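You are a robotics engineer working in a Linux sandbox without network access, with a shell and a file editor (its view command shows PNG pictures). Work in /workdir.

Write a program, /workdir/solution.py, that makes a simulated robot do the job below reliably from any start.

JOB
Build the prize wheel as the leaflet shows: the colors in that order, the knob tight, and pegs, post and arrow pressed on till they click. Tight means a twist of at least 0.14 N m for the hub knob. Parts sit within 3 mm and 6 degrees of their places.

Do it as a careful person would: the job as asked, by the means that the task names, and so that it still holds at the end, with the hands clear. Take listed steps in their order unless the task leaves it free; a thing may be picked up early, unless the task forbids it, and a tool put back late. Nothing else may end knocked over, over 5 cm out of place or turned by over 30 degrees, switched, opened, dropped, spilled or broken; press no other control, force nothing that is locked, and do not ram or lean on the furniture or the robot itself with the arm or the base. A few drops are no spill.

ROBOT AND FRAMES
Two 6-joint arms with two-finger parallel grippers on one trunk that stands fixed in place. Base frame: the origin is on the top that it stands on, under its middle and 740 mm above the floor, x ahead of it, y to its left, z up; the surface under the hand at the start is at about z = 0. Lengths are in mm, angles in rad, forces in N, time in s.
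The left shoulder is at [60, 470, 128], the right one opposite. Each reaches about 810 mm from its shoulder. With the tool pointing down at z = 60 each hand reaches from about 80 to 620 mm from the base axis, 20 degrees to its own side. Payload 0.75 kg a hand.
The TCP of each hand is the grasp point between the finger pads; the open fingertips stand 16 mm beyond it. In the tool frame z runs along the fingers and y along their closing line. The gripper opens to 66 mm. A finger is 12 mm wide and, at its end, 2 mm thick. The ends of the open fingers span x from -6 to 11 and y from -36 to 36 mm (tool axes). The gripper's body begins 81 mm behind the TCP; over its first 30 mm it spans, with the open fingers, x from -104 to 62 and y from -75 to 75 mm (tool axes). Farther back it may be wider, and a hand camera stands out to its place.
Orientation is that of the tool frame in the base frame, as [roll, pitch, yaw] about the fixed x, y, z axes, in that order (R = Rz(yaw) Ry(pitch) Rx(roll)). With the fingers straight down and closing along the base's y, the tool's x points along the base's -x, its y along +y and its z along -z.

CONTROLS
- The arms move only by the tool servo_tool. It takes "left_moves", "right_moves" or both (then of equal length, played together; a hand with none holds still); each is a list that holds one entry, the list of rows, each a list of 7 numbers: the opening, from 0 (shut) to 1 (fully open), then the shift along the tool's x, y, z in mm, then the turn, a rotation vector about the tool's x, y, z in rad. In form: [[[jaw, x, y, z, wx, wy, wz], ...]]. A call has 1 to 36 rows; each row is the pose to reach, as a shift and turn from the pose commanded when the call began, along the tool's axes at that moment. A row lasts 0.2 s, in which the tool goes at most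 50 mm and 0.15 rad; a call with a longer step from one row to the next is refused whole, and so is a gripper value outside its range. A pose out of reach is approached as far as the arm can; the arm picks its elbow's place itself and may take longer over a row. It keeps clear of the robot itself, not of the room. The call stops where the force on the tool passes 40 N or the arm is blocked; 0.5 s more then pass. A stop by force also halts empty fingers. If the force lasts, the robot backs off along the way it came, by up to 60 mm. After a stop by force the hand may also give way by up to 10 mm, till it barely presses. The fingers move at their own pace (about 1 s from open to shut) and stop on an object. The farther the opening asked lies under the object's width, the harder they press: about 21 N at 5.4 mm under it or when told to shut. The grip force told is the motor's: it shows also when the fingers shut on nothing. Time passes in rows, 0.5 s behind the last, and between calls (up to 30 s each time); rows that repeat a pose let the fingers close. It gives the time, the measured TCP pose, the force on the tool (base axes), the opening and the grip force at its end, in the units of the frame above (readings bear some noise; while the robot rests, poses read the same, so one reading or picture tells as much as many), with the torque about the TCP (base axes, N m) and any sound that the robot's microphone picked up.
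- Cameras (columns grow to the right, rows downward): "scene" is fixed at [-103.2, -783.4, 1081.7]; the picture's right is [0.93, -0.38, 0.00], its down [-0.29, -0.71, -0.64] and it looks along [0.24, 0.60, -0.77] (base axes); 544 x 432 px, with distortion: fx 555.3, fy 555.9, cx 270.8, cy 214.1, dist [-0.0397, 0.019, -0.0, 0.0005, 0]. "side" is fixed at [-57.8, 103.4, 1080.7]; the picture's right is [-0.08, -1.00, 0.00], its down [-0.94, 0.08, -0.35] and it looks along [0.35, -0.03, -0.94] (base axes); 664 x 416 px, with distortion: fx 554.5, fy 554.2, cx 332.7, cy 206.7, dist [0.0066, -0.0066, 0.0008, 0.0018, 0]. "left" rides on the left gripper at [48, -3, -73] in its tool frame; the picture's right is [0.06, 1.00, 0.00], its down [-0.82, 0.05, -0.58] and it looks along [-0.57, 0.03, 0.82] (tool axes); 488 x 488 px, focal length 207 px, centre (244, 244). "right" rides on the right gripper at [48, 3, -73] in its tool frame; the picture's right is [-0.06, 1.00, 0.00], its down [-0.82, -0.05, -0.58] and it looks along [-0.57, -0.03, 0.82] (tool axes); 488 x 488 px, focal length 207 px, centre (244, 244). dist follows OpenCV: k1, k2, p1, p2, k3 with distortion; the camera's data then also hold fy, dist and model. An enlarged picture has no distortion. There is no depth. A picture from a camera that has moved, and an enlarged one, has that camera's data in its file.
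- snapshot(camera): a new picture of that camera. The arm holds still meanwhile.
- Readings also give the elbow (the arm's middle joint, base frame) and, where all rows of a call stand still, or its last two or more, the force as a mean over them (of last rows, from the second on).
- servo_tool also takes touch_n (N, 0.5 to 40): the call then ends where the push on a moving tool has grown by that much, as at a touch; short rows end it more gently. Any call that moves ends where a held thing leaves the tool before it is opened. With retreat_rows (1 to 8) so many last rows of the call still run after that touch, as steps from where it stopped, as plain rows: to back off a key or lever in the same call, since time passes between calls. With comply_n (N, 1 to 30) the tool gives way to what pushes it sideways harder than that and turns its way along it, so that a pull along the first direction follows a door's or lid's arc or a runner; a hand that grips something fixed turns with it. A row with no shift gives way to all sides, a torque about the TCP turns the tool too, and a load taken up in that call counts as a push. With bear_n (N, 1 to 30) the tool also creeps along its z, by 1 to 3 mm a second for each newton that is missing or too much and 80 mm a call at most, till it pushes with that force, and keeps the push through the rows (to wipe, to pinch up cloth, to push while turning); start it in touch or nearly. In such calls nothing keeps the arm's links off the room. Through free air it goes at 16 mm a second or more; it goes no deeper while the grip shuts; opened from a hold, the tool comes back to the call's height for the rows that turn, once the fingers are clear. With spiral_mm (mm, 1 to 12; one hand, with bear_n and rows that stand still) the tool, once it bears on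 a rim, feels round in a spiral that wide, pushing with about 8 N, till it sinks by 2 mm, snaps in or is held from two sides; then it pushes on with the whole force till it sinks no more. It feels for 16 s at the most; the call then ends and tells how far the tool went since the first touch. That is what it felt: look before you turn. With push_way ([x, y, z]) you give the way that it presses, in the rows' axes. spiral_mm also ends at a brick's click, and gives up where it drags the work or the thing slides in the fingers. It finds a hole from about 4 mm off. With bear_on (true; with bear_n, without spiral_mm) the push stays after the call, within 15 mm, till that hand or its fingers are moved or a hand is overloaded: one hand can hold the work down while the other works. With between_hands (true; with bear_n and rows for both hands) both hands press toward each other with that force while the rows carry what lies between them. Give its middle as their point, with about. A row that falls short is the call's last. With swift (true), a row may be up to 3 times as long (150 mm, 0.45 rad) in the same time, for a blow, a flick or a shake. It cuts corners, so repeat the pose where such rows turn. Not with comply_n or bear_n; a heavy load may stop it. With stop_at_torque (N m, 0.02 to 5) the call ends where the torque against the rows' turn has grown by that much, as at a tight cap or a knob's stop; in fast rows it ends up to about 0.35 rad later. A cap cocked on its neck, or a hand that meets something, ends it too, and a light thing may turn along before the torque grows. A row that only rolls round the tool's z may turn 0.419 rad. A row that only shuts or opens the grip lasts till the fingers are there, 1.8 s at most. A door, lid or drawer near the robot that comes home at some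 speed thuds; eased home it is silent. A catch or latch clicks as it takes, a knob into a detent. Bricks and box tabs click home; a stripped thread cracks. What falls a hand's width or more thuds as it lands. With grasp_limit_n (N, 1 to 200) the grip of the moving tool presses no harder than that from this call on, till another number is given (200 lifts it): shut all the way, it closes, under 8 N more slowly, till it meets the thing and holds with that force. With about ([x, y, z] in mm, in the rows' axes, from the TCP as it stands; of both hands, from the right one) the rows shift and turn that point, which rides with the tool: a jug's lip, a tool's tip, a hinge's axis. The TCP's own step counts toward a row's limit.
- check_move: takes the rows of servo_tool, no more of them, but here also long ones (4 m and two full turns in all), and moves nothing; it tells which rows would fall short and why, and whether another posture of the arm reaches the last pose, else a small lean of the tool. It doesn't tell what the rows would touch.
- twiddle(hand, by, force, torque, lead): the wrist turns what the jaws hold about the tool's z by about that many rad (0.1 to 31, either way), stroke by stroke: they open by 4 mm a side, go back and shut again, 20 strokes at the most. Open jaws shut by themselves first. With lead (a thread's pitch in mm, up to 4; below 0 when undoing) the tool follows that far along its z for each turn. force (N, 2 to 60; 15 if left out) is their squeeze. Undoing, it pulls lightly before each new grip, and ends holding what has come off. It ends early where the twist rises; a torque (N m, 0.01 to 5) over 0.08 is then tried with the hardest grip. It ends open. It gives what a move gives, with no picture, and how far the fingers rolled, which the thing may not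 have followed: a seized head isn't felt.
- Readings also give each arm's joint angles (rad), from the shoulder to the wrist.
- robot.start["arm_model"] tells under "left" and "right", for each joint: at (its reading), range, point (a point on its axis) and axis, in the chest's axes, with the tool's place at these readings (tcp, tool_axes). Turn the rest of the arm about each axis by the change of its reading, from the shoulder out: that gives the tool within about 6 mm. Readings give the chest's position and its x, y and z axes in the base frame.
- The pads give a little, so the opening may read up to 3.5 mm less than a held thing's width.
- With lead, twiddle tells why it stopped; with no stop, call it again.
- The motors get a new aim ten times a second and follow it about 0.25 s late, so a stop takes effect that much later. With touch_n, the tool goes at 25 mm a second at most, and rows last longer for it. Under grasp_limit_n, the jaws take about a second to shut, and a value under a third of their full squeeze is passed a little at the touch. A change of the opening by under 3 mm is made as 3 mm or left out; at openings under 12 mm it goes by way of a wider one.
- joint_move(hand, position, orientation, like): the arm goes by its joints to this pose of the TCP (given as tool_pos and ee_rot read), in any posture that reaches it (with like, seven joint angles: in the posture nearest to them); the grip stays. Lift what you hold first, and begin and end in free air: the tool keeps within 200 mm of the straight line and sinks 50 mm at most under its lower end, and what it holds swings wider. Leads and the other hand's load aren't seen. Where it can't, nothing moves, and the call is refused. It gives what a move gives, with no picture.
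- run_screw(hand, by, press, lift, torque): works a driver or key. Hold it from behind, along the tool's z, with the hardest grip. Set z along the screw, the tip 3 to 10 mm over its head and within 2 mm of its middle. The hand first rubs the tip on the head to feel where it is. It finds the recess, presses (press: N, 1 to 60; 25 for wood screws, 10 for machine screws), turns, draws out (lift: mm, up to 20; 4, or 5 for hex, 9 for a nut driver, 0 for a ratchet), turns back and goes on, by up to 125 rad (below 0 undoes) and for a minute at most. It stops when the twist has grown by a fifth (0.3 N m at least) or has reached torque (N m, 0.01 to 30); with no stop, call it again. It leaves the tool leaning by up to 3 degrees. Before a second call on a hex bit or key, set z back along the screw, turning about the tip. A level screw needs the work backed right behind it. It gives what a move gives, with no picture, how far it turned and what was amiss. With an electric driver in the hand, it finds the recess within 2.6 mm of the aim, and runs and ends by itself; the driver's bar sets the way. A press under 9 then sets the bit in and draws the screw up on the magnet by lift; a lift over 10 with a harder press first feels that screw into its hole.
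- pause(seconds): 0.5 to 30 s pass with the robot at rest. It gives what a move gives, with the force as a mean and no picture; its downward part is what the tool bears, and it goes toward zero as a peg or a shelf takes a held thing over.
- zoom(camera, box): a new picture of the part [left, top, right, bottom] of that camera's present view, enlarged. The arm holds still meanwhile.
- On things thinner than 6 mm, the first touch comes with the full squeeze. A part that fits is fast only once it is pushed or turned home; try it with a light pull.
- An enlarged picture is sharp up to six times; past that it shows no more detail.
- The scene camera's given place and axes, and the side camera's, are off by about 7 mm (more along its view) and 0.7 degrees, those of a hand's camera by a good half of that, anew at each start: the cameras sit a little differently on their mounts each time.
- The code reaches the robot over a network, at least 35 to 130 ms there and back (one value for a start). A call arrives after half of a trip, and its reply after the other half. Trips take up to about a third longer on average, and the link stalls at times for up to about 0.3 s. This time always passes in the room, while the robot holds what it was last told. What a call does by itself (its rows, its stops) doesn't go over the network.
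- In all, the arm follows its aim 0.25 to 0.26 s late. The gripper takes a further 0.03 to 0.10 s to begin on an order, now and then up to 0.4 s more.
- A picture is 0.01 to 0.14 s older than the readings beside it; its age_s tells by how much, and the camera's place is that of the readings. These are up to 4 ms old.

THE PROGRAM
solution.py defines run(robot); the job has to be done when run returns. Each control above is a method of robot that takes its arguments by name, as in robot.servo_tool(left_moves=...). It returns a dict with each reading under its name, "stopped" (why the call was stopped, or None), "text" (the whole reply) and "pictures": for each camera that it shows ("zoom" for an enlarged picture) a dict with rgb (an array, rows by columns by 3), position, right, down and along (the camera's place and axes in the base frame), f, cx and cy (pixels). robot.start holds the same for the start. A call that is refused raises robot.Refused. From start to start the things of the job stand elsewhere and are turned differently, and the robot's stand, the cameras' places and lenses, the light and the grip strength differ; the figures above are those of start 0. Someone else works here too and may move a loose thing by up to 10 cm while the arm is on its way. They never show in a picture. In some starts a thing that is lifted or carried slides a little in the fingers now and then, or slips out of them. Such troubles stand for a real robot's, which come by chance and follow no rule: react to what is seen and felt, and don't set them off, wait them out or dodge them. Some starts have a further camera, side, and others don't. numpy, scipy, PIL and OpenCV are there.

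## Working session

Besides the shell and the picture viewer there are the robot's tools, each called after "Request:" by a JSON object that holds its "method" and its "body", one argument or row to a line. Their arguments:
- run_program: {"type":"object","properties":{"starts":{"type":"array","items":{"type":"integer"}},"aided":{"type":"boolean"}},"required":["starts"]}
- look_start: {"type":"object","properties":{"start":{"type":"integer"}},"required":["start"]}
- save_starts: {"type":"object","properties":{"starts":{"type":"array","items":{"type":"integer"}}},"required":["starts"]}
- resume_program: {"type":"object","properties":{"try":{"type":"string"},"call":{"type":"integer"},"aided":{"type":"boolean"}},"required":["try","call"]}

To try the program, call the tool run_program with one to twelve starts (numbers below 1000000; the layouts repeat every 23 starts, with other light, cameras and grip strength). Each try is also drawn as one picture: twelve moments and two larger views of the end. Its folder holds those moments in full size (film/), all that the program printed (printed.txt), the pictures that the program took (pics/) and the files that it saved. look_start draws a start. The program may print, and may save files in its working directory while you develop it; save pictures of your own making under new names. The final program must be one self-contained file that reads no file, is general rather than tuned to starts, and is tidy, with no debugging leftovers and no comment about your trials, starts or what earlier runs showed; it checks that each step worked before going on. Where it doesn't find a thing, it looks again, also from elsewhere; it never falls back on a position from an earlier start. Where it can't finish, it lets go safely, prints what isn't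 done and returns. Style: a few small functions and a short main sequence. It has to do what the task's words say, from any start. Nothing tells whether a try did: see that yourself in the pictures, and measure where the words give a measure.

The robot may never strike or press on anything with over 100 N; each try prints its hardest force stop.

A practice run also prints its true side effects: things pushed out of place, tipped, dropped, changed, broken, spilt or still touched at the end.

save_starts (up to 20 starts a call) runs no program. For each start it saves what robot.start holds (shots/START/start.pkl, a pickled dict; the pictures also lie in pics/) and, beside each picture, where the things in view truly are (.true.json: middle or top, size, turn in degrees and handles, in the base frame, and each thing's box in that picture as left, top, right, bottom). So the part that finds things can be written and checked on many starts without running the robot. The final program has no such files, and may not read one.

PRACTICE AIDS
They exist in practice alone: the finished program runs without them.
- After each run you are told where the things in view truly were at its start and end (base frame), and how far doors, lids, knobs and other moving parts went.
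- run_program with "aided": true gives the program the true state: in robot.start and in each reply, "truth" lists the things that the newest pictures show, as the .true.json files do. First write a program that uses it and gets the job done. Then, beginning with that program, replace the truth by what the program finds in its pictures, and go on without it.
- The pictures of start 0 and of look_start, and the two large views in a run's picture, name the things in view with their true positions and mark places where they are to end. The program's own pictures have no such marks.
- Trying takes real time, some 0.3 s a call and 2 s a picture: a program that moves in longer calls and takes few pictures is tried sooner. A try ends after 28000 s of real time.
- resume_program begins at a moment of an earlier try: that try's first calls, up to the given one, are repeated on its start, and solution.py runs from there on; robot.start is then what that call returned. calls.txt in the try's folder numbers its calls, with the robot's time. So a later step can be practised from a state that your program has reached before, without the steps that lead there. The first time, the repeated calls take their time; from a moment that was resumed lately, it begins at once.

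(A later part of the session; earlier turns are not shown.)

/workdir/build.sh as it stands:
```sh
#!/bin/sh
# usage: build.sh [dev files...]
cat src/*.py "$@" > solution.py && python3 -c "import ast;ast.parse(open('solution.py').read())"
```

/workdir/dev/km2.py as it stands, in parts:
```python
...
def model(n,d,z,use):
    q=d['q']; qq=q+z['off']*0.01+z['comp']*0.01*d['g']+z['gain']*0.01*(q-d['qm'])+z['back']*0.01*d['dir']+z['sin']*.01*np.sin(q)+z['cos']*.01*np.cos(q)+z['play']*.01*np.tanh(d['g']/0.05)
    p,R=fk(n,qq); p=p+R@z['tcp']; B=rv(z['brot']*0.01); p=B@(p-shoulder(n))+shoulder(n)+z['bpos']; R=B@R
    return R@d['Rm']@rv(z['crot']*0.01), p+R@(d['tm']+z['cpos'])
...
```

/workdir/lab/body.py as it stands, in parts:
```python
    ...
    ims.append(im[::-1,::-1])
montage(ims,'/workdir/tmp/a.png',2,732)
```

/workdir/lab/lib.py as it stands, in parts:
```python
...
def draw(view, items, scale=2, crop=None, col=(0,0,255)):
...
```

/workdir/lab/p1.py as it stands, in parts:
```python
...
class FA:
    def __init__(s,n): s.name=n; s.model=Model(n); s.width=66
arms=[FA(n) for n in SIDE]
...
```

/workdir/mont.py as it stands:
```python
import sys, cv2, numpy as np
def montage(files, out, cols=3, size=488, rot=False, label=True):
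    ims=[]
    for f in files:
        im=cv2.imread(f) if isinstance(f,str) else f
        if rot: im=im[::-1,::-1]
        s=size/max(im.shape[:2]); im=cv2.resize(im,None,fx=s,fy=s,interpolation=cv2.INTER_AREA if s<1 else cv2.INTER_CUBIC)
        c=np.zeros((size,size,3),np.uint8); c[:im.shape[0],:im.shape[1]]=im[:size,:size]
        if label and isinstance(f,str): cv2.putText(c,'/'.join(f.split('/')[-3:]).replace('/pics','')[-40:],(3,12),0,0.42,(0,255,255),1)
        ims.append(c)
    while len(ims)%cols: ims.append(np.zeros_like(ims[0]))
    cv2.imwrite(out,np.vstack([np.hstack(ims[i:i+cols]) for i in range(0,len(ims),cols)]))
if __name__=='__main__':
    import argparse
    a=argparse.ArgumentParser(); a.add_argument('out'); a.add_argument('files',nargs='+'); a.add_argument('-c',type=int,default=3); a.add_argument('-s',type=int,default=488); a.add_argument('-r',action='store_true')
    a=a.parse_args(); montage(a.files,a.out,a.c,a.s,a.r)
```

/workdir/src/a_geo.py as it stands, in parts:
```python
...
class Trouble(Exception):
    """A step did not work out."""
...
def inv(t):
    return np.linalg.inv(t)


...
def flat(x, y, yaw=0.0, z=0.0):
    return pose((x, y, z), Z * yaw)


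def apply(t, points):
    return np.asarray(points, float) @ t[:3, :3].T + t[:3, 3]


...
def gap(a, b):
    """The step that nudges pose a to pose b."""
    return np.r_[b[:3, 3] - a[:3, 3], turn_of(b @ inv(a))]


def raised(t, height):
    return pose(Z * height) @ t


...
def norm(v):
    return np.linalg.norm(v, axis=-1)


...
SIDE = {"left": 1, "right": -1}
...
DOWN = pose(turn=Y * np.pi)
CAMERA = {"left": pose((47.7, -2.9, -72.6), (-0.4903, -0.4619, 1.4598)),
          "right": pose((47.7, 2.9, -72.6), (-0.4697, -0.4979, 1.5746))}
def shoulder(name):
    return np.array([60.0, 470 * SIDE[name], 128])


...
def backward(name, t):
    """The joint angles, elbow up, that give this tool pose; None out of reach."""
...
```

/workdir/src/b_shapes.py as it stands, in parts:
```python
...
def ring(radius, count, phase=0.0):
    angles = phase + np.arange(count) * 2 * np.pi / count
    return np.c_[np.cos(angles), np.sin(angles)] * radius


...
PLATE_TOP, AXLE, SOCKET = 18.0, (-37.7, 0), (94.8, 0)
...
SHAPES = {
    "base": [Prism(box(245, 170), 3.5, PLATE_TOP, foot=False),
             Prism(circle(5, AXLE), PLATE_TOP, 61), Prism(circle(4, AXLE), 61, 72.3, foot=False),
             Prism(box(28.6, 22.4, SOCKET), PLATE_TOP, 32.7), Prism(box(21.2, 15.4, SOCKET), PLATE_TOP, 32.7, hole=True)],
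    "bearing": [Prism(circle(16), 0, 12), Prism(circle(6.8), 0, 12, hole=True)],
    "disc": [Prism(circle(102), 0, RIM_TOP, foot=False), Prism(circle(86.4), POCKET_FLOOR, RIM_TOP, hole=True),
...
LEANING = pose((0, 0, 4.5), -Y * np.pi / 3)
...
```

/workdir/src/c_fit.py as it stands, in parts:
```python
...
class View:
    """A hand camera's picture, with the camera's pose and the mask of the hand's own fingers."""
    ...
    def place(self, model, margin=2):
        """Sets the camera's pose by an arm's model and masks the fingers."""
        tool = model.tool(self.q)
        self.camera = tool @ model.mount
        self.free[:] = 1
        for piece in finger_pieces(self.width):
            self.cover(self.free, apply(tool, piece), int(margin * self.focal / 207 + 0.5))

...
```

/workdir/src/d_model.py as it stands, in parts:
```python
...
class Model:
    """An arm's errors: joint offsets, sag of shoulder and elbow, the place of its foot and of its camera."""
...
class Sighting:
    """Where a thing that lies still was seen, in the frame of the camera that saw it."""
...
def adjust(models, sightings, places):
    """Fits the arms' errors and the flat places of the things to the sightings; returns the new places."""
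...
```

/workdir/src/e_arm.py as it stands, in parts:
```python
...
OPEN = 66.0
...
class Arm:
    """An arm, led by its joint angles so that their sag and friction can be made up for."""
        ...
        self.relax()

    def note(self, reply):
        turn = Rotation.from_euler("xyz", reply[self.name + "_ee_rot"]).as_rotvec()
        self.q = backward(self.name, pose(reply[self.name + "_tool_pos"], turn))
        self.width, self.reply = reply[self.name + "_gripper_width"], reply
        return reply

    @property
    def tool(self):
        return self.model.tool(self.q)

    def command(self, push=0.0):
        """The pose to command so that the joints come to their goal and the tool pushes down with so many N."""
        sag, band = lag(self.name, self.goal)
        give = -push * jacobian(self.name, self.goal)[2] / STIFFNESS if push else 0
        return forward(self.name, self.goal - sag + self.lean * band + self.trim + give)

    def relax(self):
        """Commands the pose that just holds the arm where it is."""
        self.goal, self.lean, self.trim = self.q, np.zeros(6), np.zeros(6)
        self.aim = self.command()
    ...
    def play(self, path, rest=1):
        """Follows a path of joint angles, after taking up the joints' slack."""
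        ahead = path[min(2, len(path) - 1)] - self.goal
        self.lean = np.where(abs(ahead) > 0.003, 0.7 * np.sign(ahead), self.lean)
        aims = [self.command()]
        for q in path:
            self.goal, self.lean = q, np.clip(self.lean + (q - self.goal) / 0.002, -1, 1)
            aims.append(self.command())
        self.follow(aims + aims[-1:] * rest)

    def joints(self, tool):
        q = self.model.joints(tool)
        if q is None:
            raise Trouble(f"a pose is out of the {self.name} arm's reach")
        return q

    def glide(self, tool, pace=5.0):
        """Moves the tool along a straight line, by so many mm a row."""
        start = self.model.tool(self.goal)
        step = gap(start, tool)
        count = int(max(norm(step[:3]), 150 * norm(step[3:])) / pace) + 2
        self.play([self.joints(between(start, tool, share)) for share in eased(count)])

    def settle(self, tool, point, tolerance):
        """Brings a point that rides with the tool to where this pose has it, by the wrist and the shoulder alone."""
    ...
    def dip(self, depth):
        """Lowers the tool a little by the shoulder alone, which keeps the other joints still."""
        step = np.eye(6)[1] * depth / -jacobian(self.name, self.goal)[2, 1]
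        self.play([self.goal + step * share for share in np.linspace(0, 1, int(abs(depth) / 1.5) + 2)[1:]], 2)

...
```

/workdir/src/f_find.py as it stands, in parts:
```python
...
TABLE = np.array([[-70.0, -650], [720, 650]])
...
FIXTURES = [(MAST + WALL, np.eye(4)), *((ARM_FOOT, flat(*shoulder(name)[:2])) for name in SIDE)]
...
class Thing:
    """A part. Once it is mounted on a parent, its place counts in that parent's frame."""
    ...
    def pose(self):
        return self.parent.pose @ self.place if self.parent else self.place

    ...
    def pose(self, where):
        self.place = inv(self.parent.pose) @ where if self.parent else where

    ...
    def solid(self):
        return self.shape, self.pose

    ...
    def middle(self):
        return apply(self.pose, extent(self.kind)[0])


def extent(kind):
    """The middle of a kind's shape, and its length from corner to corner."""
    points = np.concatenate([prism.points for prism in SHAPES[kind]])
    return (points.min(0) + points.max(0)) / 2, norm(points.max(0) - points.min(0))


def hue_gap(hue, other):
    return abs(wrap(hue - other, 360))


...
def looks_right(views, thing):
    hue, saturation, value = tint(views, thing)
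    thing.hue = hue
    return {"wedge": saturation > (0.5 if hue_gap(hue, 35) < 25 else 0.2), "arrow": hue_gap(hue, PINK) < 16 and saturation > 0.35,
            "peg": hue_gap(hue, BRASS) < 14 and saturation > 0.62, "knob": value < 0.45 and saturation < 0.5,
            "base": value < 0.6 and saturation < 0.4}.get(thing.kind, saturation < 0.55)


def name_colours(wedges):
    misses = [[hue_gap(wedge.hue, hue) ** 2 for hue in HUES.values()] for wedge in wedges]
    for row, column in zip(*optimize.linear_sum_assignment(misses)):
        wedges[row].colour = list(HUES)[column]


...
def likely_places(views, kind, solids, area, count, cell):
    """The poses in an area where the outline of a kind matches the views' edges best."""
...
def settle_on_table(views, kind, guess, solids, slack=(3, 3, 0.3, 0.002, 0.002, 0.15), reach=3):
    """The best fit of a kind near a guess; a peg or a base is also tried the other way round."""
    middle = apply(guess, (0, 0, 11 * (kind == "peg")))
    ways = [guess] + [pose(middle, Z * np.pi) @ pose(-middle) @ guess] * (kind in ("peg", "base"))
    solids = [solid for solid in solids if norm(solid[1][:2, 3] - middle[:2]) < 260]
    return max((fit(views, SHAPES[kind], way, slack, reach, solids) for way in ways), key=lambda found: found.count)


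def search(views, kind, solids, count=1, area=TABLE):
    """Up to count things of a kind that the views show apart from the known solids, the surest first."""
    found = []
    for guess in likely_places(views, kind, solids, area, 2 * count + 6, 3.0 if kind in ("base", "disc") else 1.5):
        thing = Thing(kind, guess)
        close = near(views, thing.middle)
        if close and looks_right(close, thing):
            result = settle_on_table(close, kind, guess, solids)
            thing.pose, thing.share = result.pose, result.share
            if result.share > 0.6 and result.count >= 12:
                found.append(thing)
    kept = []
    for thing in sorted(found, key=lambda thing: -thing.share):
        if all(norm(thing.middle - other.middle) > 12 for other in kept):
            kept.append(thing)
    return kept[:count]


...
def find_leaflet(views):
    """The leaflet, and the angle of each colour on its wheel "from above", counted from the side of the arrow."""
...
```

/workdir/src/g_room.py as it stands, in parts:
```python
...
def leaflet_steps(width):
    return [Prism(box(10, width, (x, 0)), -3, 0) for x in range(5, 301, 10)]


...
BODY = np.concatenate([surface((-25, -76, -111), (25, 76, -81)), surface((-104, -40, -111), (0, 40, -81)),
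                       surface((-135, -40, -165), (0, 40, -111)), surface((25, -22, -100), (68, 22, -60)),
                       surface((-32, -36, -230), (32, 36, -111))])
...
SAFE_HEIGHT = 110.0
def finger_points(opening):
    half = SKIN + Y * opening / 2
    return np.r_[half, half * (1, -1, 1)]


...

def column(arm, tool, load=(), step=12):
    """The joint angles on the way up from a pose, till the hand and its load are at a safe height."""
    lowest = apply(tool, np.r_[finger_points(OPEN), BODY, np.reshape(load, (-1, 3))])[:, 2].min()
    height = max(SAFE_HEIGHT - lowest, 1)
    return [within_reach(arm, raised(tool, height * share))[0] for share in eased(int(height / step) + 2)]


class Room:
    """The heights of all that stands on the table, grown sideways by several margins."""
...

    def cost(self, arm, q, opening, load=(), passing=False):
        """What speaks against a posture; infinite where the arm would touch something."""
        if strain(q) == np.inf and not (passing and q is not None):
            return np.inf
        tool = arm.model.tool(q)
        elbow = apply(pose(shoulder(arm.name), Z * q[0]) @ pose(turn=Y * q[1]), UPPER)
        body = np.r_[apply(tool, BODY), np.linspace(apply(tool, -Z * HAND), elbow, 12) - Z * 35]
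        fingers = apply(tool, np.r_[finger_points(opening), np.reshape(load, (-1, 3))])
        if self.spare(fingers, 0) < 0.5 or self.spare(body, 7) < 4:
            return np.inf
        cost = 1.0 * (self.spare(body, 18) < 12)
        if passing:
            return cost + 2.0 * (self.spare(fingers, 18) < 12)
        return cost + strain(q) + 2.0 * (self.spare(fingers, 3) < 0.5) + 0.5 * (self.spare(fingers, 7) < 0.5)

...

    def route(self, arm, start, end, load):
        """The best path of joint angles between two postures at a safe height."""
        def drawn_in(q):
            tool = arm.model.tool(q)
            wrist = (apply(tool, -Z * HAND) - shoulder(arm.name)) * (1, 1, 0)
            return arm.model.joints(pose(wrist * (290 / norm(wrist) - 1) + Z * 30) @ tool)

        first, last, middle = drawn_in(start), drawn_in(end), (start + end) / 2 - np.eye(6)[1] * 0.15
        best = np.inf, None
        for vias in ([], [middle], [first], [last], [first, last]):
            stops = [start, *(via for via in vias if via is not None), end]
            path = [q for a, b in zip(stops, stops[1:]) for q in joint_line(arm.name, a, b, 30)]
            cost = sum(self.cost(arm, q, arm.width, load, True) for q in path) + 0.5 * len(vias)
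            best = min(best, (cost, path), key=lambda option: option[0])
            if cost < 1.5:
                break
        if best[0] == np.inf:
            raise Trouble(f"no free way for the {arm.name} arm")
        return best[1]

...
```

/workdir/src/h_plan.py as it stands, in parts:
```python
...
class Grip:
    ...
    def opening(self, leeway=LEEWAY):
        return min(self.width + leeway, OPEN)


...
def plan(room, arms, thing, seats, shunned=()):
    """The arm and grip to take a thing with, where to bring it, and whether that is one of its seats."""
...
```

```bash
cd /workdir && python3 - <<'EOF'
s=open('src/e_arm.py').read()
s=s.replace('''            self.goal, self.lean = q, np.clip(self.lean + (q - self.goal) / 0.002, -1, 1)
''','''            self.trim *= np.exp(-abs(q - self.goal).max() / 0.3)
            self.goal, self.lean = q, np.clip(self.lean + (q - self.goal) / 0.002, -1, 1)
''')
s=s.replace('''    def command(self''','''    @property
    def load(self):
        """Points on the held thing, in the tool frame."""
        return np.concatenate([apply(self.carried, prism.points) for prism in self.held.shape]) if self.held else np.zeros((0, 3))

    def command(self''')
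s=s.replace('''after taking up the joints' slack."""
''','''after taking up the joints' slack."""
        if any(q is None for q in path):
            raise Trouble(f"a way leads out of the {self.name} arm's reach")
''')
s=s.replace('''    def joints(self, tool):
        q = self.model.joints(tool)
        if q is None:
            raise Trouble(f"a pose is out of the {self.name} arm's reach")
        return q

''','').replace("[self.joints(between","[self.model.joints(between")
open('src/e_arm.py','w').write(s)
s=open('src/g_room.py').read()
s=s.replace("def column(arm, tool, load=(), step=12):","def column(arm, tool, step=12):").replace("BODY, np.reshape(load, (-1, 3))])[:, 2]","BODY, arm.load])[:, 2]")
s=s.replace("def cost(self, arm, q, opening, load=(), passing=False):","def cost(self, arm, q, opening, passing=False):")
s=s.replace("np.r_[finger_points(opening), np.reshape(load, (-1, 3))])","np.r_[finger_points(opening), arm.load] if passing else finger_points(opening))")
s=s.replace("def route(self, arm, start, end, load):","def route(self, arm, start, end):").replace("arm.width, load, True)","arm.width, True)")
s=s.replace("cost = sum(self.cost(arm, q, arm.width, True) for q in path)","cost = sum(self.cost(arm, q, arm.width, True) for q in path[1:-1])")
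open('src/g_room.py','w').write(s)
s=open('lab/p1.py').read().replace("s.width=66","s.width=66; s.load=np.zeros((0,3))"); open('lab/p1.py','w').write(s)
EOF
cat > src/i_bench.py <<'EOF'


# ---------------------------------------------------------------- the two arms and what they know of the table

class Bench:
    def __init__(self, robot):
        self.arms = [Arm(robot, name) for name in SIDE]
        self.things, self.views, self.colours = [], [], None
        self.leaflet = leaflet_steps(700), flat(500, 0) @ LEANING

    def all(self, kind):
        return [thing for thing in self.things if thing.kind == kind]

    def solids(self, *without):
        without += tuple(arm.held for arm in self.arms)
        return FIXTURES + [thing.solid for thing in self.things if thing not in without]

    def room(self, *without):
        return Room(self.solids(*without) + [self.leaflet])

    def move(self, arm, tool):
        """Brings a hand up, and over to the safe height above a pose."""
        up, end = column(arm, arm.model.tool(arm.goal)), column(arm, tool)[-1]
        if up[-1] is None or end is None:
            raise Trouble(f"a place is out of the {arm.name} arm's reach")
        arm.play(up + self.room().route(arm, up[-1], end))

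    def park(self, arm):
        rest = flat(290, 430 * SIDE[arm.name], 0, 240) @ DOWN
        if norm(gap(arm.tool, rest)[:3]) > 40:
            self.move(arm, rest)

    def travel(self, arm, tool):
        for other in self.arms:
            if other is not arm:
                self.park(other)
        self.move(arm, tool)

    def view(self, arm, target, distance=330, yaw=0.0, tilt=0.0, roll=0.0):
        """A picture of a point from above, or from as near to that as the arm can get; None where it can't."""
        target, room, best = np.array(target, float), self.room(), (np.inf, None)
        heading = np.arctan2(*(target - shoulder(arm.name))[1::-1])
        for extra, lean in itertools.product((0, 30, 60), np.arange(-0.8, 0.7, 0.2)):
            tool = pose(turn=Z * (heading + yaw)) @ DOWN @ pose(turn=Y * (tilt + lean)) @ pose(turn=X * roll)
            tool[:3, 3] = target - tool[:3, :3] @ (CAMERA[arm.name][:3, 3] + (distance + extra) * np.array([-0.13, 0, 0.99]))
            if apply(tool, np.r_[BODY, [TIPS]])[:, 2].min() > SAFE_HEIGHT:
                cost = room.cost(arm, arm.model.joints(tool), OPEN) + 2.5 * abs(lean) + extra / 40
                best = min(best, (cost, tool), key=lambda option: option[0])
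        if best[1] is not None:
            arm.jaw = OPEN
            self.travel(arm, best[1])
            return arm.look()


# ---------------------------------------------------------------- getting to know the table

SURVEY = [(330, 420), (540, 400), (520, 130), (310, 150), (340, 20), (90, 60), (110, 280)]
SECOND_SURVEY = [(230, 520), (430, 520), (600, 270), (420, 270), (480, 20), (200, 20), (210, 240), (20, 200), (30, 330)]
ANGLES = [(0, 0, 0.35), (1.2, 0, 0), (2.3, 0.3, -0.3), (0.3, -0.4, -0.35), (-1.2, 0, 0), (-2.3, 0.3, 0.3)]
PARTS = {"base": 1, "disc": 1, "wedge": 6, "arrow": 1, "knob": 1, "bearing": 1, "peg": 6, "post": 1}
ROUGH = (10, 10, 10, 0.05, 0.05, 0.05)


def survey(bench, spots, distance=330, yaw=0.0):
    views = [bench.view(arm, (x, y * SIDE[arm.name], 0), distance, yaw * SIDE[arm.name]) for arm in bench.arms for x, y in spots]
    return [view for view in views if view]


def rough_base(views):
    """The base as single views show it before the arms are calibrated: the views that agree, each with its fit."""
    found = []
    for view in views:
        guesses = [guess for guess in likely_places([view], "base", [], TABLE, 3, 5.0) if looks_right([view], Thing("base", guess))]
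        fits = [settle_on_table([view], "base", guess, [], ROUGH, 20) for guess in guesses]
        found += [(view, result) for result in fits if result.count > 60 and result.share > 0.65]

    def agreeing(result):
        return [(view, other) for view, other in found if (abs(gap(result.pose, other.pose)) < (60, 60, 50, 0.2, 0.2, 0.3)).all()]
    return max((agreeing(result) for _, result in found), key=lambda group: sum(result.count for _, result in group), default=[])


def refine(bench, sightings, things):
    """Adjusts the arms' models, the views and the things' places to sightings; returns the share of them that agree."""
    models = {arm.name: arm.model for arm in bench.arms}
    places = adjust(models, sightings, {key: thing.pose for key, thing in enumerate(things)})
    for key, where in places.items():
        things[key].pose = where
    for view in bench.views:
        view.place(models[view.arm])
    dbg('refine', ' '.join('%s%d:%.0f' % (s.arm[0], s.key, norm(s.miss(models[s.arm], places[s.key]))) for s in sightings))  #D
    return np.mean([norm(s.miss(models[s.arm], places[s.key])) < 6 for s in sightings])


def calibrate(bench):
    """Learns where the hands and their cameras truly are, from many views of the large parts; tells if that worked."""
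    found = rough_base(bench.views)
    if not found:
        return False
    base = Thing("base", max(found, key=lambda pair: pair[1].count)[1].pose)
    bench.views += filter(None, [bench.view(arm, base.pose[:3, 3] * (1, 1, 0), 240, *angles) for arm in bench.arms for angles in ANGLES])
    found = rough_base(bench.views)
    if min(sum(view.arm == name for view, _ in found) for name in SIDE) < 3:
        return False
    refine(bench, [Sighting(view, 0, result) for view, result in found], [base])
    things = [base]
    for kind in ("disc", "wedge"):
        things += search(bench.views, kind, FIXTURES + [thing.solid for thing in things], PARTS[kind], least=0.4)
    for slack, reach in ((3, 5), (1.5, 2)):
        sightings = []
        for view, (key, thing) in itertools.product(bench.views, enumerate(things)):
            if norm(thing.middle - view.eye) < 480:
                result = fit([view], thing.shape, thing.pose, slack * np.array([1, 1, 1, 0.0033, 0.0033, 0.005]), reach)
                if result.count > (15 if thing.kind == "wedge" else 60) and result.share > 0.65:
                    sightings.append(Sighting(view, key, result))
        agreed = refine(bench, sightings, things) if sightings else 0
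    bench.things = [base]
    return agreed > 0.75


def find_parts(bench):
    """Adds the parts that the views show and that are not known yet; returns what is still missing."""
    if not bench.colours:
        leaflet, bench.colours = find_leaflet(bench.views)
        if leaflet:
            bench.leaflet = leaflet_steps(424), leaflet.pose
    board = SHAPES["leaflet"], bench.leaflet[1]
    for kind, count in PARTS.items():
        if len(bench.all(kind)) < count:
            bench.things += search(bench.views, kind, bench.solids() + [board], count - len(bench.all(kind)))
    name_colours(bench.all("wedge"))
    return [kind for kind, count in PARTS.items() if len(bench.all(kind)) < count] + ["leaflet"] * (not bench.colours)


def get_to_know(bench):
    for yaw in (0, 0.6, -0.6):
        bench.things, bench.views = [], survey(bench, SURVEY, 330, yaw)
        if calibrate(bench):
            break
    else:
        raise Trouble("the base was not found")
    missing = find_parts(bench)
    for yaw in (0.8, -0.8):
        if missing:
            dbg('missing', missing)  #D
            bench.views += survey(bench, SECOND_SURVEY, 260, yaw)
            missing = find_parts(bench)
    dbg(' '.join('%s(%d,%d)%.2f' % (t, *t.middle[:2], getattr(t, 'share', 0)) for t in bench.things), missing)  #D
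    return missing
EOF
sed -i 's/area=TABLE):/area=TABLE, least=0.6):/; s/if result.share > 0.6 and result.count >= 12/if result.share > least and result.count >= 12/' src/f_find.py
cat > src/j_hands.py <<'EOF'


# ---------------------------------------------------------------- looking closely

LOOSE = (4, 4, 0.4, 0.003, 0.003, 0.2)


def hiders(bench, arm, thing):
    """The solids that may hide a thing from a hand's camera."""
    others = [solid for solid in bench.solids(thing)[len(FIXTURES):] if norm(solid[1][:2, 3] - thing.middle[:2]) < 220]
    return others + [(arm.held.shape, arm.tool @ arm.carried)] if arm.held else others


def examine(bench, arm, thing):
    """Corrects the place of a loose thing by a close picture; tells whether it is still there."""
    view = arm.look(thing.middle, extent(thing.kind)[1] + 20)
    result = settle_on_table([view], thing.kind, thing.pose, hiders(bench, arm, thing), LOOSE, 5)
    dbg('examine', thing, result.count, round(result.share, 2), gap(thing.pose, result.pose))  #D
    there = result.share > 0.55 and result.count > 20
    if there:
        thing.pose = result.pose
    return there


def find_again(bench, arm, thing):
    """Looks for a thing that is not where it was, first nearby and then all over the table."""
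    last, views = thing.middle * (1, 1, 0), []
    area = np.clip([last[:2] - 240, last[:2] + 240], *TABLE)
    looks = [(arm, last, 300, yaw) for yaw in (0, 1.4, -1.4)]
    looks += [(other, (x, y * SIDE[other.name], 0), 300) for other in bench.arms for x, y in SURVEY + SECOND_SURVEY]
    for count, look in enumerate(looks):
        views += filter(None, [bench.view(*look)])
        solids = bench.solids(thing) + [(SHAPES["leaflet"], bench.leaflet[1])]
        for found in search(views[-3:], thing.kind, solids, 1, area if count < 3 else TABLE):
            if thing.kind != "wedge" or hue_gap(found.hue, thing.hue) < 25:
                dbg('found again', thing, last, found.middle, found.share)  #D
                thing.pose = found.pose
                return
    raise Trouble(f"the {thing} is lost")


def check_hold(arm):
    """Measures how the held thing sits between the fingers."""
    thing, tool = arm.held, arm.tool
    guess = tool @ arm.carried
    view = arm.look(apply(guess, extent(thing.kind)[0]), extent(thing.kind)[1] + 14)
    result = fit([view], thing.shape, guess, (2.5, 0.6, 2.5, 0.025, 0.12, 0.04), 4, pivot=view.camera @ inv(arm.model.mount) @ pose(TIPS))
    carried = arm.model.mount @ inv(view.camera) @ result.pose
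    dbg('hold', thing, result.count, round(result.share, 2), gap(arm.carried, carried), arm.width)  #D
    if result.share < 0.5:
        raise Trouble(f"the {thing} sits badly in the hand")
    arm.carried = carried


def locate(bench, arm, thing, point, size, slack):
    """Corrects the place of the base or the disc by a picture around a point on it; tells whether it was seen there."""
    view, spin = arm.look(point, size), 0.15 if thing.kind == "disc" else 0.01 * slack
    shift, pivot = (slack, slack, 0.5, 0.004, 0.004), thing.pose
    result = fit([view], thing.shape, thing.pose, (*shift, spin), 2 + 1.5 * slack, hiders(bench, arm, thing), pivot)
    dbg('locate', thing, result.count, round(result.share, 2), gap(thing.pose, result.pose), apply(result.pose @ inv(thing.pose), point) - point)  #D
    there = result.share > 0.5 and result.count > 20
    if there:
        thing.pose = result.pose
    return there


# ---------------------------------------------------------------- taking and placing

def come_down(arm, tool):
    arm.play(column(arm, tool, 10)[::-1] + [arm.model.joints(tool)])


def moved(before, after):
    step = gap(before, after)
    return norm(step[:3]) > 5 or norm(step[3:]) > 0.2


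def take(bench, thing, seats, shunned):
    """Picks a thing up; returns the arm, where the thing is to go, and whether that is one of its seats."""
    for _ in range(6):
        planned = thing.pose
        arm, grip, target, final = plan(bench.room(thing), bench.arms, thing, seats, shunned)
        arm.jaw = OPEN
        bench.travel(arm, planned @ grip.tool)
        there = examine(bench, arm, thing)
        if there and not moved(planned, thing.pose):
            arm.grip(grip.opening())
            tool = thing.pose @ grip.tool
            top = max(apply(thing.pose, prism.points)[:, 2].max() for prism in thing.shape)
            come_down(arm, raised(tool, top + 10 - apply(tool, TIPS)[2]))
            there = examine(bench, arm, thing)
            if there and not moved(planned, thing.pose):
                break
        if not there:
            find_again(bench, arm, thing)
    else:
        raise Trouble(f"the {thing} does not keep its place")
    shunned.append((arm, grip))
    arm.settle(thing.pose @ grip.tool, TIPS, 1.0)
    arm.grip(0)
    dbg('grip', arm.width, arm.reply[arm.name + '_grip_force'])  #D
    if abs(arm.width - grip.width + 1) > 4:
        arm.grip(grip.opening(12))
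        raise Trouble(f"the fingers missed the {thing}")
    carried = inv(arm.tool) @ thing.pose
    arm.held, arm.carried = thing, pose(-Y * (carried @ grip.tool)[1, 3]) @ carried
    arm.play(column(arm, arm.model.tool(arm.goal), 8))
    check_hold(arm)
    shunned.pop()
    return arm, target, final


def let_go(arm, leeway):
    """Opens the fingers and lifts the hand."""
    thing, arm.held = arm.held, None
    arm.grip(arm.width + 2 + leeway)
    thing.pose = arm.tool @ arm.carried
    arm.play(column(arm, arm.model.tool(arm.goal), 8))


def set_down(bench, arm, where):
    thing = arm.held
    bench.travel(arm, where @ inv(arm.carried))
    check_hold(arm)
    tool = where @ inv(arm.carried)
    come_down(arm, raised(tool, 8))
    arm.glide(raised(tool, -1.5), 2.5)
    let_go(arm, 10)
    thing.pose = where


def height_over(arm, seat):
    return apply(inv(seat), (arm.tool @ arm.carried)[:3, 3])[2]


def enter(bench, arm, parent, seat):
    """Brings the held thing over its seat and lowers it till it has gone in by a few mm."""
    thing, entry = arm.held, ENTRY[arm.held.kind]

    def tool(height):
        return raised(parent.pose @ seat, height) @ inv(arm.carried)

    bench.travel(arm, tool(entry))
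    locate(bench, arm, parent, parent.middle, 330, 3)
    come_down(arm, tool(entry + 12))
    for miss in [(0, 0)] * 3 + list(ring(1.0, 5)):
        check_hold(arm)
        locate(bench, arm, parent, apply(parent.pose @ seat, Z * entry), 110, 1)
        arm.settle(pose((*miss, 0)) @ tool(entry + 2), arm.carried[:3, 3], 0.45)
        for depth in (5, 4, 3):
            arm.dip(depth)
            dbg('dip', entry - height_over(arm, parent.pose @ seat), apply(inv(parent.pose @ seat), (arm.tool @ arm.carried)[:3, 3])[:2])  #D
            if height_over(arm, parent.pose @ seat) < entry - 2.5:
                return tool(0)
        arm.dip(-10)
        arm.glide(tool(entry + 12), 3)
    raise Trouble(f"the {thing} does not go in")
EOF
cat > dev/tap.py <<'EOF'


# ======== DEV HARNESS (not part of the final program)
import pickle, time, sys, base64, traceback
np.set_printoptions(precision=2, suppress=True, linewidth=200)
TAP=[None]
def dbg(*a):
    with open('dbg.txt','a') as f: print('%4d'%(TAP[0].calls if TAP[0] else 0),*[round(float(x),2) if isinstance(x,(float,np.floating)) else x for x in a],file=f)
class Tap:
    def __init__(s, robot, calls=0):
        s.robot, s.start, s.Refused, s.calls = robot, robot.start, robot.Refused, calls; TAP[0]=s
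        s.f=open('log.pks','wb'); pickle.dump((calls,'start',{},robot.start),s.f)
    def __getattr__(s, k):
        if k.startswith('__'): raise AttributeError(k)
        def f(**a):
            s.calls+=1; r = getattr(s.robot, k)(**a); pickle.dump((s.calls,k,a,r if k in('zoom','snapshot') else {**r,'pictures':{}}),s.f); s.f.flush()
            extra=[l for l in r['text'].split('\n') if not l.startswith(('left','right','chest','clock','taken clock'))] if k not in('zoom','snapshot') else []
            if extra: dbg('TEXT',k,' / '.join(extra)[:300])
            return r
        return f
_fit=fit
def fit(views,shape,guess,slack,reach,others=(),pivot=None):
    r=_fit(views,shape,guess,slack,reach,others,pivot)
    if len(views)==1 and views[0].focal>208 and TAP[0]:
        kind=lambda sh:next((k for k in SHAPES if SHAPES[k] is sh),None); v=views[0]
        with open('fits.pks','ab') as f: pickle.dump(dict(call=TAP[0].calls,kind=kind(shape),guess=guess,slack=slack,reach=reach,others=[(kind(s),w) for s,w in others],pivot=pivot,pose=r.pose,camera=v.camera,free=np.packbits(v.free),width=v.width),f)
    return r
def checkpoint(b,tag):
    ix=lambda t: None if t is None else b.things.index(t)
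    st=dict(calls=TAP[0].calls,colours=b.colours,leaflet=b.leaflet[1],things=[{**{k:v for k,v in vars(t).items() if k!='shape'},'parent':ix(t.parent)} for t in b.things],
        arms=[{**{k:v for k,v in vars(a).items() if k not in('robot','model','reply')},'held':ix(a.held),'errors':a.model.errors} for a in b.arms])
    pickle.dump(st,open('ck_%d.pkl'%TAP[0].calls,'wb')); dbg('CHECKPOINT',tag,'cpu %.0f'%time.process_time())
def restore(robot,blob):
    st=pickle.loads(base64.b64decode(blob)); robot=Tap(robot,st['calls']); b=Bench.__new__(Bench)
    b.colours,b.leaflet,b.views=st['colours'],(leaflet_steps(424),st['leaflet']),[]
    b.things=[Thing(t['kind'],t['place']) for t in st['things']]; b.arms=[]
    for t,d in zip(b.things,st['things']): vars(t).update(d); t.parent=None if d['parent'] is None else b.things[d['parent']]
    for d in st['arms']:
        a=Arm.__new__(Arm); vars(a).update(d); a.robot=robot; a.model=Model(a.name); a.model.errors=d['errors']; a.held=None if d['held'] is None else b.things[d['held']]; a.reply=robot.start; b.arms.append(a)
    return b
EOF
cat > dev/e13.py <<'EOF'
def run(robot):
    bench=Bench(Tap(robot))
    get_to_know(bench); checkpoint(bench,'known')
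    base=bench.all('base')[0]
    for kind,seats in (('bearing',[flat(*AXLE,a,18) for a in TURNS]),('disc',[flat(*AXLE,a,30) for a in TURNS[::4]])):
        t=bench.all(kind)[0]
        while True:
            arm,target,final=take(bench,t,[base.pose@s for s in seats],[])
            if final: break
            set_down(bench,arm,target)
        seat=inv(base.pose)@target
        tool=enter(bench,arm,base,seat)
        arm.glide(raised(tool,-2),3); dbg('seated',height_over(arm,base.pose@seat),arm.reply[arm.name+'_force'])
        let_go(arm,8); t.parent=base; t.place=seat; arm.look(); checkpoint(bench,kind)
EOF
./build.sh dev/tap.py dev/e13.py
```

```text
(no output)
```

Request:
{"method": "run_program", "body": {
  "starts": [0,5],
  "aided": true
}}

```text
start 0: the program ran to its end; ended at 347 s after 157 calls; force stops 0; side effects: none; picture: runs/014_start0/film.png
truly, at the start (base frame, mm): wheel base middle [324.0, 51.0, 37.0], turned -95.0 degrees; thrust bearing middle [53.0, 115.0, 6.0], turned -16.0 degrees; prize wheel disc middle [381.0, 354.0, 15.0], turned -94.0 degrees; red wedge middle [137.0, -272.0, 7.0], turned 130.0 degrees; blue wedge middle [369.0, -173.0, 7.0], turned 117.0 degrees; yellow wedge middle [282.0, -290.0, 7.0], turned 101.0 degrees; purple wedge middle [434.0, -289.0, 7.0], turned -62.0 degrees; orange wedge middle [476.0, -113.0, 7.0], turned -95.0 degrees; green wedge middle [130.0, -76.0, 7.0], turned 77.0 degrees; wheel peg middle [195.0, 186.0, 7.0], turned 112.0 degrees; wheel peg middle [123.0, 103.0, 7.0], turned 83.0 degrees; wheel peg middle [486.0, -13.0, 7.0], turned 56.0 degrees; wheel peg middle [366.0, 213.0, 7.0], turned 80.0 degrees; wheel peg middle [520.0, 87.0, 7.0], turned -51.0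 degrees; wheel peg middle [491.0, 35.0, 7.0], turned 142.0 degrees; hub knob middle [117.0, 287.0, 11.0], turned -166.0 degrees
truly, at the end (base frame, mm): wheel base middle [324.0, 51.0, 37.0], turned -95.0 degrees; thrust bearing middle [328.0, 88.0, 24.0], turned -7.0 degrees; prize wheel disc middle [328.0, 88.0, 45.0], turned -152.0 degrees; red wedge middle [137.0, -272.0, 7.0], turned 130.0 degrees; blue wedge middle [369.0, -173.0, 7.0], turned 117.0 degrees; yellow wedge middle [282.0, -290.0, 7.0], turned 101.0 degrees; purple wedge middle [434.0, -289.0, 7.0], turned -62.0 degrees; orange wedge middle [476.0, -113.0, 7.0], turned -95.0 degrees; green wedge middle [130.0, -76.0, 7.0], turned 77.0 degrees; wheel peg middle [195.0, 186.0, 7.0], turned 112.0 degrees; wheel peg middle [123.0, 103.0, 7.0], turned 83.0 degrees; wheel peg middle [486.0, -13.0, 7.0], turned 56.0 degrees; wheel peg middle [366.0, 213.0, 7.0], turned 80.0 degrees; wheel peg middle [520.0, 87.0, 7.0], turned -51.0 degrees; wheel peg middle [491.0, 35.0, 7.0], turned 142.0 degrees; hub knob middle [117.0, 287.0, 11.0], turned -166.0 degrees

start 5: the program crashed; ended at 210 s after 82 calls; force stops 1, the hardest at 44 N; side effects: none; picture: runs/014_start5/film.png
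truly, at the start (base frame, mm): wheel base middle [318.0, -68.0, 37.0], turned -88.0 degrees; thrust bearing middle [173.0, -69.0, 6.0], turned 4.0 degrees; prize wheel disc middle [384.0, 229.0, 15.0], turned -102.0 degrees; red wedge middle [252.0, -436.0, 7.0], turned 72.0 degrees; blue wedge middle [86.0, -266.0, 7.0], turned -101.0 degrees; yellow wedge middle [167.0, -203.0, 7.0], turned -93.0 degrees; purple wedge middle [352.0, -380.0, 7.0], turned -71.0 degrees; orange wedge middle [260.0, -264.0, 7.0], turned -120.0 degrees; green wedge middle [349.0, -256.0, 7.0], turned -89.0 degrees; wheel peg middle [174.0, -116.0, 7.0], turned 76.0 degrees; wheel peg middle [159.0, -24.0, 7.0], turned -104.0 degrees; wheel peg middle [201.0, 166.0, 7.0], turned 72.0 degrees; wheel peg middle [488.0, -125.0, 7.0], turned -147.0 degrees; wheel peg middle [154.0, 49.0, 7.0], turned 179.0 degrees; wheel peg middle [486.0, -332.0, 7.0], turned 93.0 degrees; hub knob middle [83.0, 338.0, 11.0], turned 153.0 degrees
truly, at the end (base frame, mm): wheel base middle [318.0, -68.0, 37.0], turned -88.0 degrees; thrust bearing middle [173.0, -69.0, 6.0], turned 4.0 degrees; prize wheel disc middle [384.0, 229.0, 15.0], turned -102.0 degrees; red wedge middle [252.0, -436.0, 7.0], turned 72.0 degrees; blue wedge middle [86.0, -266.0, 7.0], turned -101.0 degrees; yellow wedge middle [167.0, -203.0, 7.0], turned -93.0 degrees; purple wedge middle [352.0, -380.0, 7.0], turned -71.0 degrees; orange wedge middle [260.0, -264.0, 7.0], turned -120.0 degrees; green wedge middle [349.0, -256.0, 7.0], turned -89.0 degrees; wheel peg middle [174.0, -116.0, 7.0], turned 76.0 degrees; wheel peg middle [159.0, -24.0, 7.0], turned -104.0 degrees; wheel peg middle [201.0, 166.0, 7.0], turned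 72.0 degrees; wheel peg middle [488.0, -125.0, 7.0], turned -147.0 degrees; wheel peg middle [154.0, 49.0, 7.0], turned 179.0 degrees; wheel peg middle [486.0, -332.0, 7.0], turned 93.0 degrees; hub knob middle [83.0, 338.0, 11.0], turned 153.0 degrees
Traceback (most recent call last):
  File "solution.py", line 1351, in run
    arm,target,final=take(bench,t,[base.pose@s for s in seats],[])
                     ~~~~^^^^^^^^^^^^^^^^^^^^^^^^^^^^^^^^^^^^^^^^^
  File "solution.py", line 1245, in take
    arm.settle(thing.pose @ grip.tool, TIPS, 1.0)
    ~~~~~~~~~~^^^^^^^^^^^^^^^^^^^^^^^^^^^^^^^^^^^
  File "solution.py", line 548, in settle
    self.follow([self.command()] * 2)
    ~~~~~~~~~~~^^^^^^^^^^^^^^^^^^^^^^
  File "solution.py", line 510, in follow
    raise Trouble(f"the {self.name} arm {stopped}")
<run_path>.Trouble: the right arm stopped in row 2 (right hand): the force on the tool passed its limit at 44 N (the readings are from after the stop); the commanded pose is now the measured one
```

```bash
cd /workdir; cut -c1-330 runs/014_start0/dbg.txt; cut -c1-330 runs/014_start5/dbg.txt; tail -1 runs/014_start0/calls.txt
```

```text
  55 refine l0:1 l0:2 l0:20 l0:24 l0:11 r0:2 r0:36 r0:15 r0:24 r0:33 l0:2 l0:2 l0:15 l0:1 l0:1 r0:14 r0:29 r0:1
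  55 refine l1:12 l1:1 l0:3 l5:2 l0:1 l1:10 l2:2 l0:2 l2:2 l3:1 l5:1 l0:3 l2:2 l0:3 l1:10 r3:10 r4:3 r7:2 r5:14 r5:2 r0:10 r2:5 r5:0 r7:2 r0:1 r5:1 r0:12 r2:3 r4:2 r6:3 r7:1 l0:2 l2:1 l3:1 l5:2 l0:2 l3:1 l5:1 l0:2 l1:4 l0:4 l5:1 l0:2 l2:1 l4:0 l5:3 l6:2 l0:2 l1:4 l2:1 r0:12 r1:1 r0:4 r1:1 r0:2 r1:4 r3:1
  55 refine l1:3 l1:1 l0:2 l5:1 l0:1 l1:1 l2:2 l0:2 l2:1 l3:0 l5:1 l0:3 l2:1 l0:2 l1:1 r3:1 r4:1 r7:1 r5:2 r7:2 r5:2 r0:1 r2:1 r3:0 r4:1 r5:1 r7:1 r0:4 r3:2 r5:0 r0:1 r2:1 r2:1 r4:1 r6:0 r7:1 l0:1 l2:2 l3:1 l5:1 l0:2 l3:1 l5:1 l0:1 l1:2 l0:2 l5:0 l0:2 l2:1 l4:1 l5:1 l0:2 l1:2 l2:1 r0:3 r1:1 r0:1 r1:2 r2:1 r0:2 r1:2 r0:3 r1:1 r3:
  55 missing ['arrow']
  93 base(331,52)0.00 disc(387,356)0.84 yellow wedge(290,-288)1.00 green wedge(137,-74)0.99 orange wedge(485,-110)0.99 purple wedge(443,-287)0.97 red wedge(144,-270)0.97 blue wedge(377,-171)0.96 knob(123,288)0.97 bearing(59,116)0.91 peg(129,104)0.96 peg(528,90)0.95 peg(373,215)0.94 peg(201,187)0.93 peg(494,-10)0.93 peg(500,36)0.
  93 CHECKPOINT known cpu 102
  93 plan bearing left 100 0.1 0.0
  96 examine bearing 212 0.88 [ 0.58  0.03  0.64 -0.   -0.   -0.06]
  99 examine bearing 250 0.9 [ 0.32 -0.22  0.22 -0.   -0.    0.11]
 103 settle 3 [0.56 0.08 0.74]
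 104 grip 31.2 20.9
 106 hold bearing 187 0.84 [-1.09 -0.03  0.79  0.01  0.04  0.  ] 31.2
 108 locate base 163 0.99 [ 0.1  -0.06 -0.29  0.    0.    0.  ] [ 0.14 -0.09 -0.29]
 110 hold bearing 186 0.84 [ 0.09 -0.01 -0.38 -0.   -0.   -0.03] 31.2
 111 locate base 90 0.95 [ 0.38 -0.32 -0.08  0.    0.    0.  ] [ 0.41 -0.33 -0.07]
 120 settle 8 [-0.27 -0.19 -0.81]
 121 dip 3.41 [ 0.12 -0.05]
 122 seated 1.33 [1.9, -2.2, 14.8]
 125 CHECKPOINT bearing cpu 103
 125 plan disc left 110 0.0 0.0
 127 examine disc 387 0.65 [ 0.45  0.53 -0.33  0.   -0.   -0.01]
 130 examine disc 269 0.6 [ 0.53 -0.17 -0.06  0.    0.    0.01]
 131 settle 0 [-0.52 -0.54  0.17]
 132 grip 29.7 20.7
 134 hold disc 225 0.56 [-0.25 -0.02  0.31  0.01 -0.    0.  ] 29.7
 136 locate base 0 0.0 [ 0.  0.  0.  0. -0. -0.] [ 0. -0.  0.]
 138 hold disc 217 0.54 [ 0.16  0.25 -0.01  0.01 -0.    0.  ] 29.7
 139 locate base 0 0.0 [ 0.  0.  0.  0. -0. -0.] [0. 0. 0.]
 152 settle 11 [ 0.04  0.19 -1.76]
 153 dip 4.16 [0.17 0.03]
 154 seated 0.29 [-0.6, -0.9, 8.2]
 157 CHECKPOINT disc cpu 104
  57 refine l0:3 l0:16 l0:21 r0:2 r0:2 r0:9 l0:19 l0:39 l0:10 l0:2 r0:1 r0:3 r0:1 r0:2 r0:2 r0:4
  57 refine l1:4 l1:10 l1:4 l1:2 l0:9 l1:3 l6:3 l1:2 l1:1 r0:2 r4:2 r5:1 r7:1 r0:2 r2:0 r4:1 r6:1 r0:3 r1:6 r0:3 r0:2 r2:1 r3:0 r4:1 r5:1 r6:2 r7:1 l0:2 l4:1 l0:17 l1:3 l0:5 l1:13 l0:9 l0:7 l2:2 l6:2 r0:3 r1:5 r4:2 r0:2 r6:2 r0:3 r2:1 r4:1 r0:4 r1:11 r0:2 r2:1 r4:1 r6:2 r0:4 r2:1 r4:1 r5:1 r6:2 r7:1
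  57 refine l1:1 l1:7 l1:1 l1:2 l0:2 l1:3 l6:1 l1:1 l1:1 r0:1 r2:1 r4:1 r5:1 r7:1 r0:2 r2:1 r4:1 r5:1 r6:0 r0:3 r1:5 r0:2 r6:1 r0:2 r2:1 r3:0 r4:1 r5:0 r6:1 r7:1 l0:3 l3:1 l4:1 l6:1 l0:6 l1:2 l0:4 l1:7 l0:4 l0:5 l2:2 l6:1 r0:3 r1:3 r4:2 r0:2 r6:1 r0:2 r2:1 r4:1 r0:3 r1:3 r0:2 r2:1 r4:1 r6:1 r0:3 r2:0 r4:1 r5:1 r6:2 r7:1
  57 base(317,-62)0.00 disc(379,235)0.77 blue wedge(88,-263)0.99 orange wedge(263,-260)0.95 red wedge(258,-433)0.90 purple wedge(357,-375)0.89 yellow wedge(168,-200)0.86 green wedge(352,-250)0.77 arrow(188,244)0.91 knob(78,340)0.79 bearing(172,-65)0.82 peg(157,-20)0.91 peg(174,-112)0.87 peg(198,170)0.86 peg(491,-116)0.84 peg(153
  57 CHECKPOINT known cpu 95
  57 plan bearing right 25 0.0 0.0
  60 examine bearing 150 0.6 [ 0.97  0.53 -1.44  0.   -0.   -0.02]
  63 examine bearing 155 0.55 [-0.22  0.08 -0.44 -0.    0.   -0.06]
  65 found again bearing [173.46 -64.93   0.  ] [173.5  -64.5    5.99] 0.84
  65 plan bearing right 25 0.0 0.0
  67 examine bearing 139 0.55 [-0.36 -0.1  -1.09  0.    0.   -0.32]
  67 plan bearing right 30 0.0 0.0
  69 examine bearing 161 0.64 [ 0.16 -0.24 -0.69  0.   -0.    0.17]
  72 examine bearing 162 0.57 [-0.28 -0.02  0.34 -0.    0.   -0.02]
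  81 TEXT servo_tool stops so far: 1, the hardest at 44 N / stopped in row 2 (right hand): the force on the tool passed its limit at 44 N (the readings are from after the stop); the commanded pose is now the measured one
  82 TEXT joint_move stops so far: 1, the hardest at 44 N
157 347.3 s snapshot
```

```bash
cd /workdir && cat >> lab/lib.py <<'EOF'
def stream(path):
    with open(path,'rb') as f:
        while True:
            try: yield pickle.load(f)
            except EOFError: return
def rundir(run): return sorted(glob.glob('/workdir/runs/%s*'%run))[0]
def newlog(run): return {c:(m,a,r) for c,m,a,r in stream(rundir(run)+'/log.pks')}
def pic(r): return r['pictures'].get('zoom') or list(r['pictures'].values())[0]
def fitviews(run,calls=None,kind=None):
    log=newlog(run)
    for d in stream(rundir(run)+'/fits.pks'):
        if (calls is None or d['call'] in calls) and kind in (None,d['kind']) and log[d['call']][0] in('zoom','snapshot'):
            m,a,r=log[d['call']]; v=View(pic(r),a['camera'],d['width']); v.camera=d['camera']; v.free=np.unpackbits(d['free'])[:v.free.size].reshape(v.free.shape)
            d['others']=[(SHAPES[k],w) for k,w in d['others'] if k]; yield v,d
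def ck(run,call=None):
    fs=sorted(glob.glob(rundir(run)+'/ck_*.pkl'),key=lambda f:int(f.split('_')[-1][:-4]))
    return pickle.load(open(fs[0] if call is None else rundir(run)+'/ck_%d.pkl'%call,'rb'))
def models_of(run):
    M={}
    for a in ck(run)['arms']: M[a['name']]=Model(a['name']); M[a['name']].errors=a['errors']
    return M
def qread(n,r): return backward(n,pose(r[n+'_tool_pos'],Rotation.from_euler('xyz',r[n+'_ee_rot']).as_rotvec()))
EOF
cat > lab/show.py <<'EOF'
"""show.py run call call ... : pictures with the fitted edges"""
from lib import *
run=sys.argv[1]; calls=[int(c) for c in sys.argv[2:] if c.isdigit()]; log=newlog(run); F={}
if os.path.exists(rundir(run)+'/fits.pks'):
    for v,d in fitviews(run,calls): F.setdefault(d['call'],[]).append((v,d))
ims=[]
for c in calls:
    if c in F and '-n' not in sys.argv:
        v=F[c][0][0]; im=draw(v,[(SHAPES[d['kind']],d['pose'],d['others']) for _,d in F[c]],1.0 if len(calls)>4 else 1.5); m=cv2.resize(v.free,im.shape[1::-1])==0; im[m]=im[m]*0.7+np.array([60,0,0])
    else: im=np.ascontiguousarray(pic(log[c][2])['rgb'][...,::-1])
    cv2.putText(im,str(c),(4,16),0,0.6,(0,255,255),2); ims.append(im)
n=len(ims); montage(ims,'/workdir/tmp/a.png',min(n,3) if n!=4 else 2,488 if n>4 or n==3 else 600)
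EOF
cat > lab/trace.py <<'EOF'
from lib import *
run,n,a,b=sys.argv[1],sys.argv[2],int(sys.argv[3]),int(sys.argv[4]); log=newlog(run); M=models_of(sys.argv[5] if len(sys.argv)>5 else run)
for c in range(a,b+1):
    m,_,r=log[c]
    if n+'_force' in r: print(c,m,apply(M[n].tool(qread(n,r)),TIPS).round(1),r[n+'_force'],r[n+'_gripper_width'],r[n+'_moment'])
EOF
cd lab; python3 trace.py 014_start5 right 70 82; python3 show.py 014_start5 60 63 72; python3 -c "
from lib import *
for r in('014_start0','014_start5'):
  for n,m in models_of(r).items(): print((m.errors/Model.SPREAD).round(1))"
```

```text
70 servo_tool [172.4 -65.4 107.2] [0.5, 0.5, -0.6] 38.9 [0.11, 0.02, 0.02]
71 servo_tool [172.9 -64.3  19.5] [0.2, 0.8, 5.4] 38.9 [-0.33, 0.12, 0.0]
73 servo_tool [171.4 -65.4   3.2] [1.4, 4.6, 14.6] 38.9 [-0.43, 0.29, 0.1]
74 servo_tool [171.6 -65.4   3.3] [-3.6, -8.7, 8.1] 39.2 [0.21, 0.31, -0.01]
75 servo_tool [171.5 -65.3   3.3] [-4.8, -12.8, 9.9] 39.2 [-0.04, 0.33, 0.01]
76 servo_tool [171.6 -65.    3.4] [-4.8, -9.4, 19.0] 39.6 [-0.47, 0.7, 0.03]
77 servo_tool [171.6 -65.    3.4] [-5.6, -10.1, 20.9] 39.6 [-0.49, 0.73, 0.08]
78 servo_tool [171.9 -64.7   3.5] [-9.7, -19.7, 23.2] 40.0 [-0.54, 0.83, 0.12]
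79 servo_tool [172.  -64.6   3.5] [-8.0, -13.7, 29.6] 40.0 [-0.72, 0.97, 0.23]
80 servo_tool [172.1 -64.5   3.6] [-10.9, -21.1, 31.8] 40.3 [-0.32, 1.06, 0.22]
81 servo_tool [171.7 -64.4   3.6] [-1.0, -1.9, 0.0] 39.2 [0.15, -0.02, 0.09]
82 joint_move [171.7 -64.3   3.6] [2.1, 7.9, 1.7] 38.9 [-0.36, 0.06, 0.06]
[ 0.1 -0.3 -0.2  0.2 -0.6  0.3 -0.1  0.  -0.   0.3  0.1 -0.1  1.4  0.   0.5 -1.7 -1.9 -0.2 -0.3  0.2]
[-0.4 -0.2 -0.1  1.5 -1.1 -0.5  0.1  0.3  0.  -0.3  0.8 -0.   1.1 -0.1  0.2 -0.1 -0.5 -0.  -0.8 -0.1]
[-0.   0.   0.3  1.2  1.1 -0.   0.6 -0.   0.   0.4 -0.4  0.3 -1.4 -0.   0.   0.2 -0.2  0.7  1.  -0. ]
[ 0.2  0.2 -0.4  0.6 -0.7  2.5  0.3  0.5 -0.1 -0.4  1.  -0.1 -0.2  0.   1.5  1.   0.6  0.7  0.1  0.5]
```

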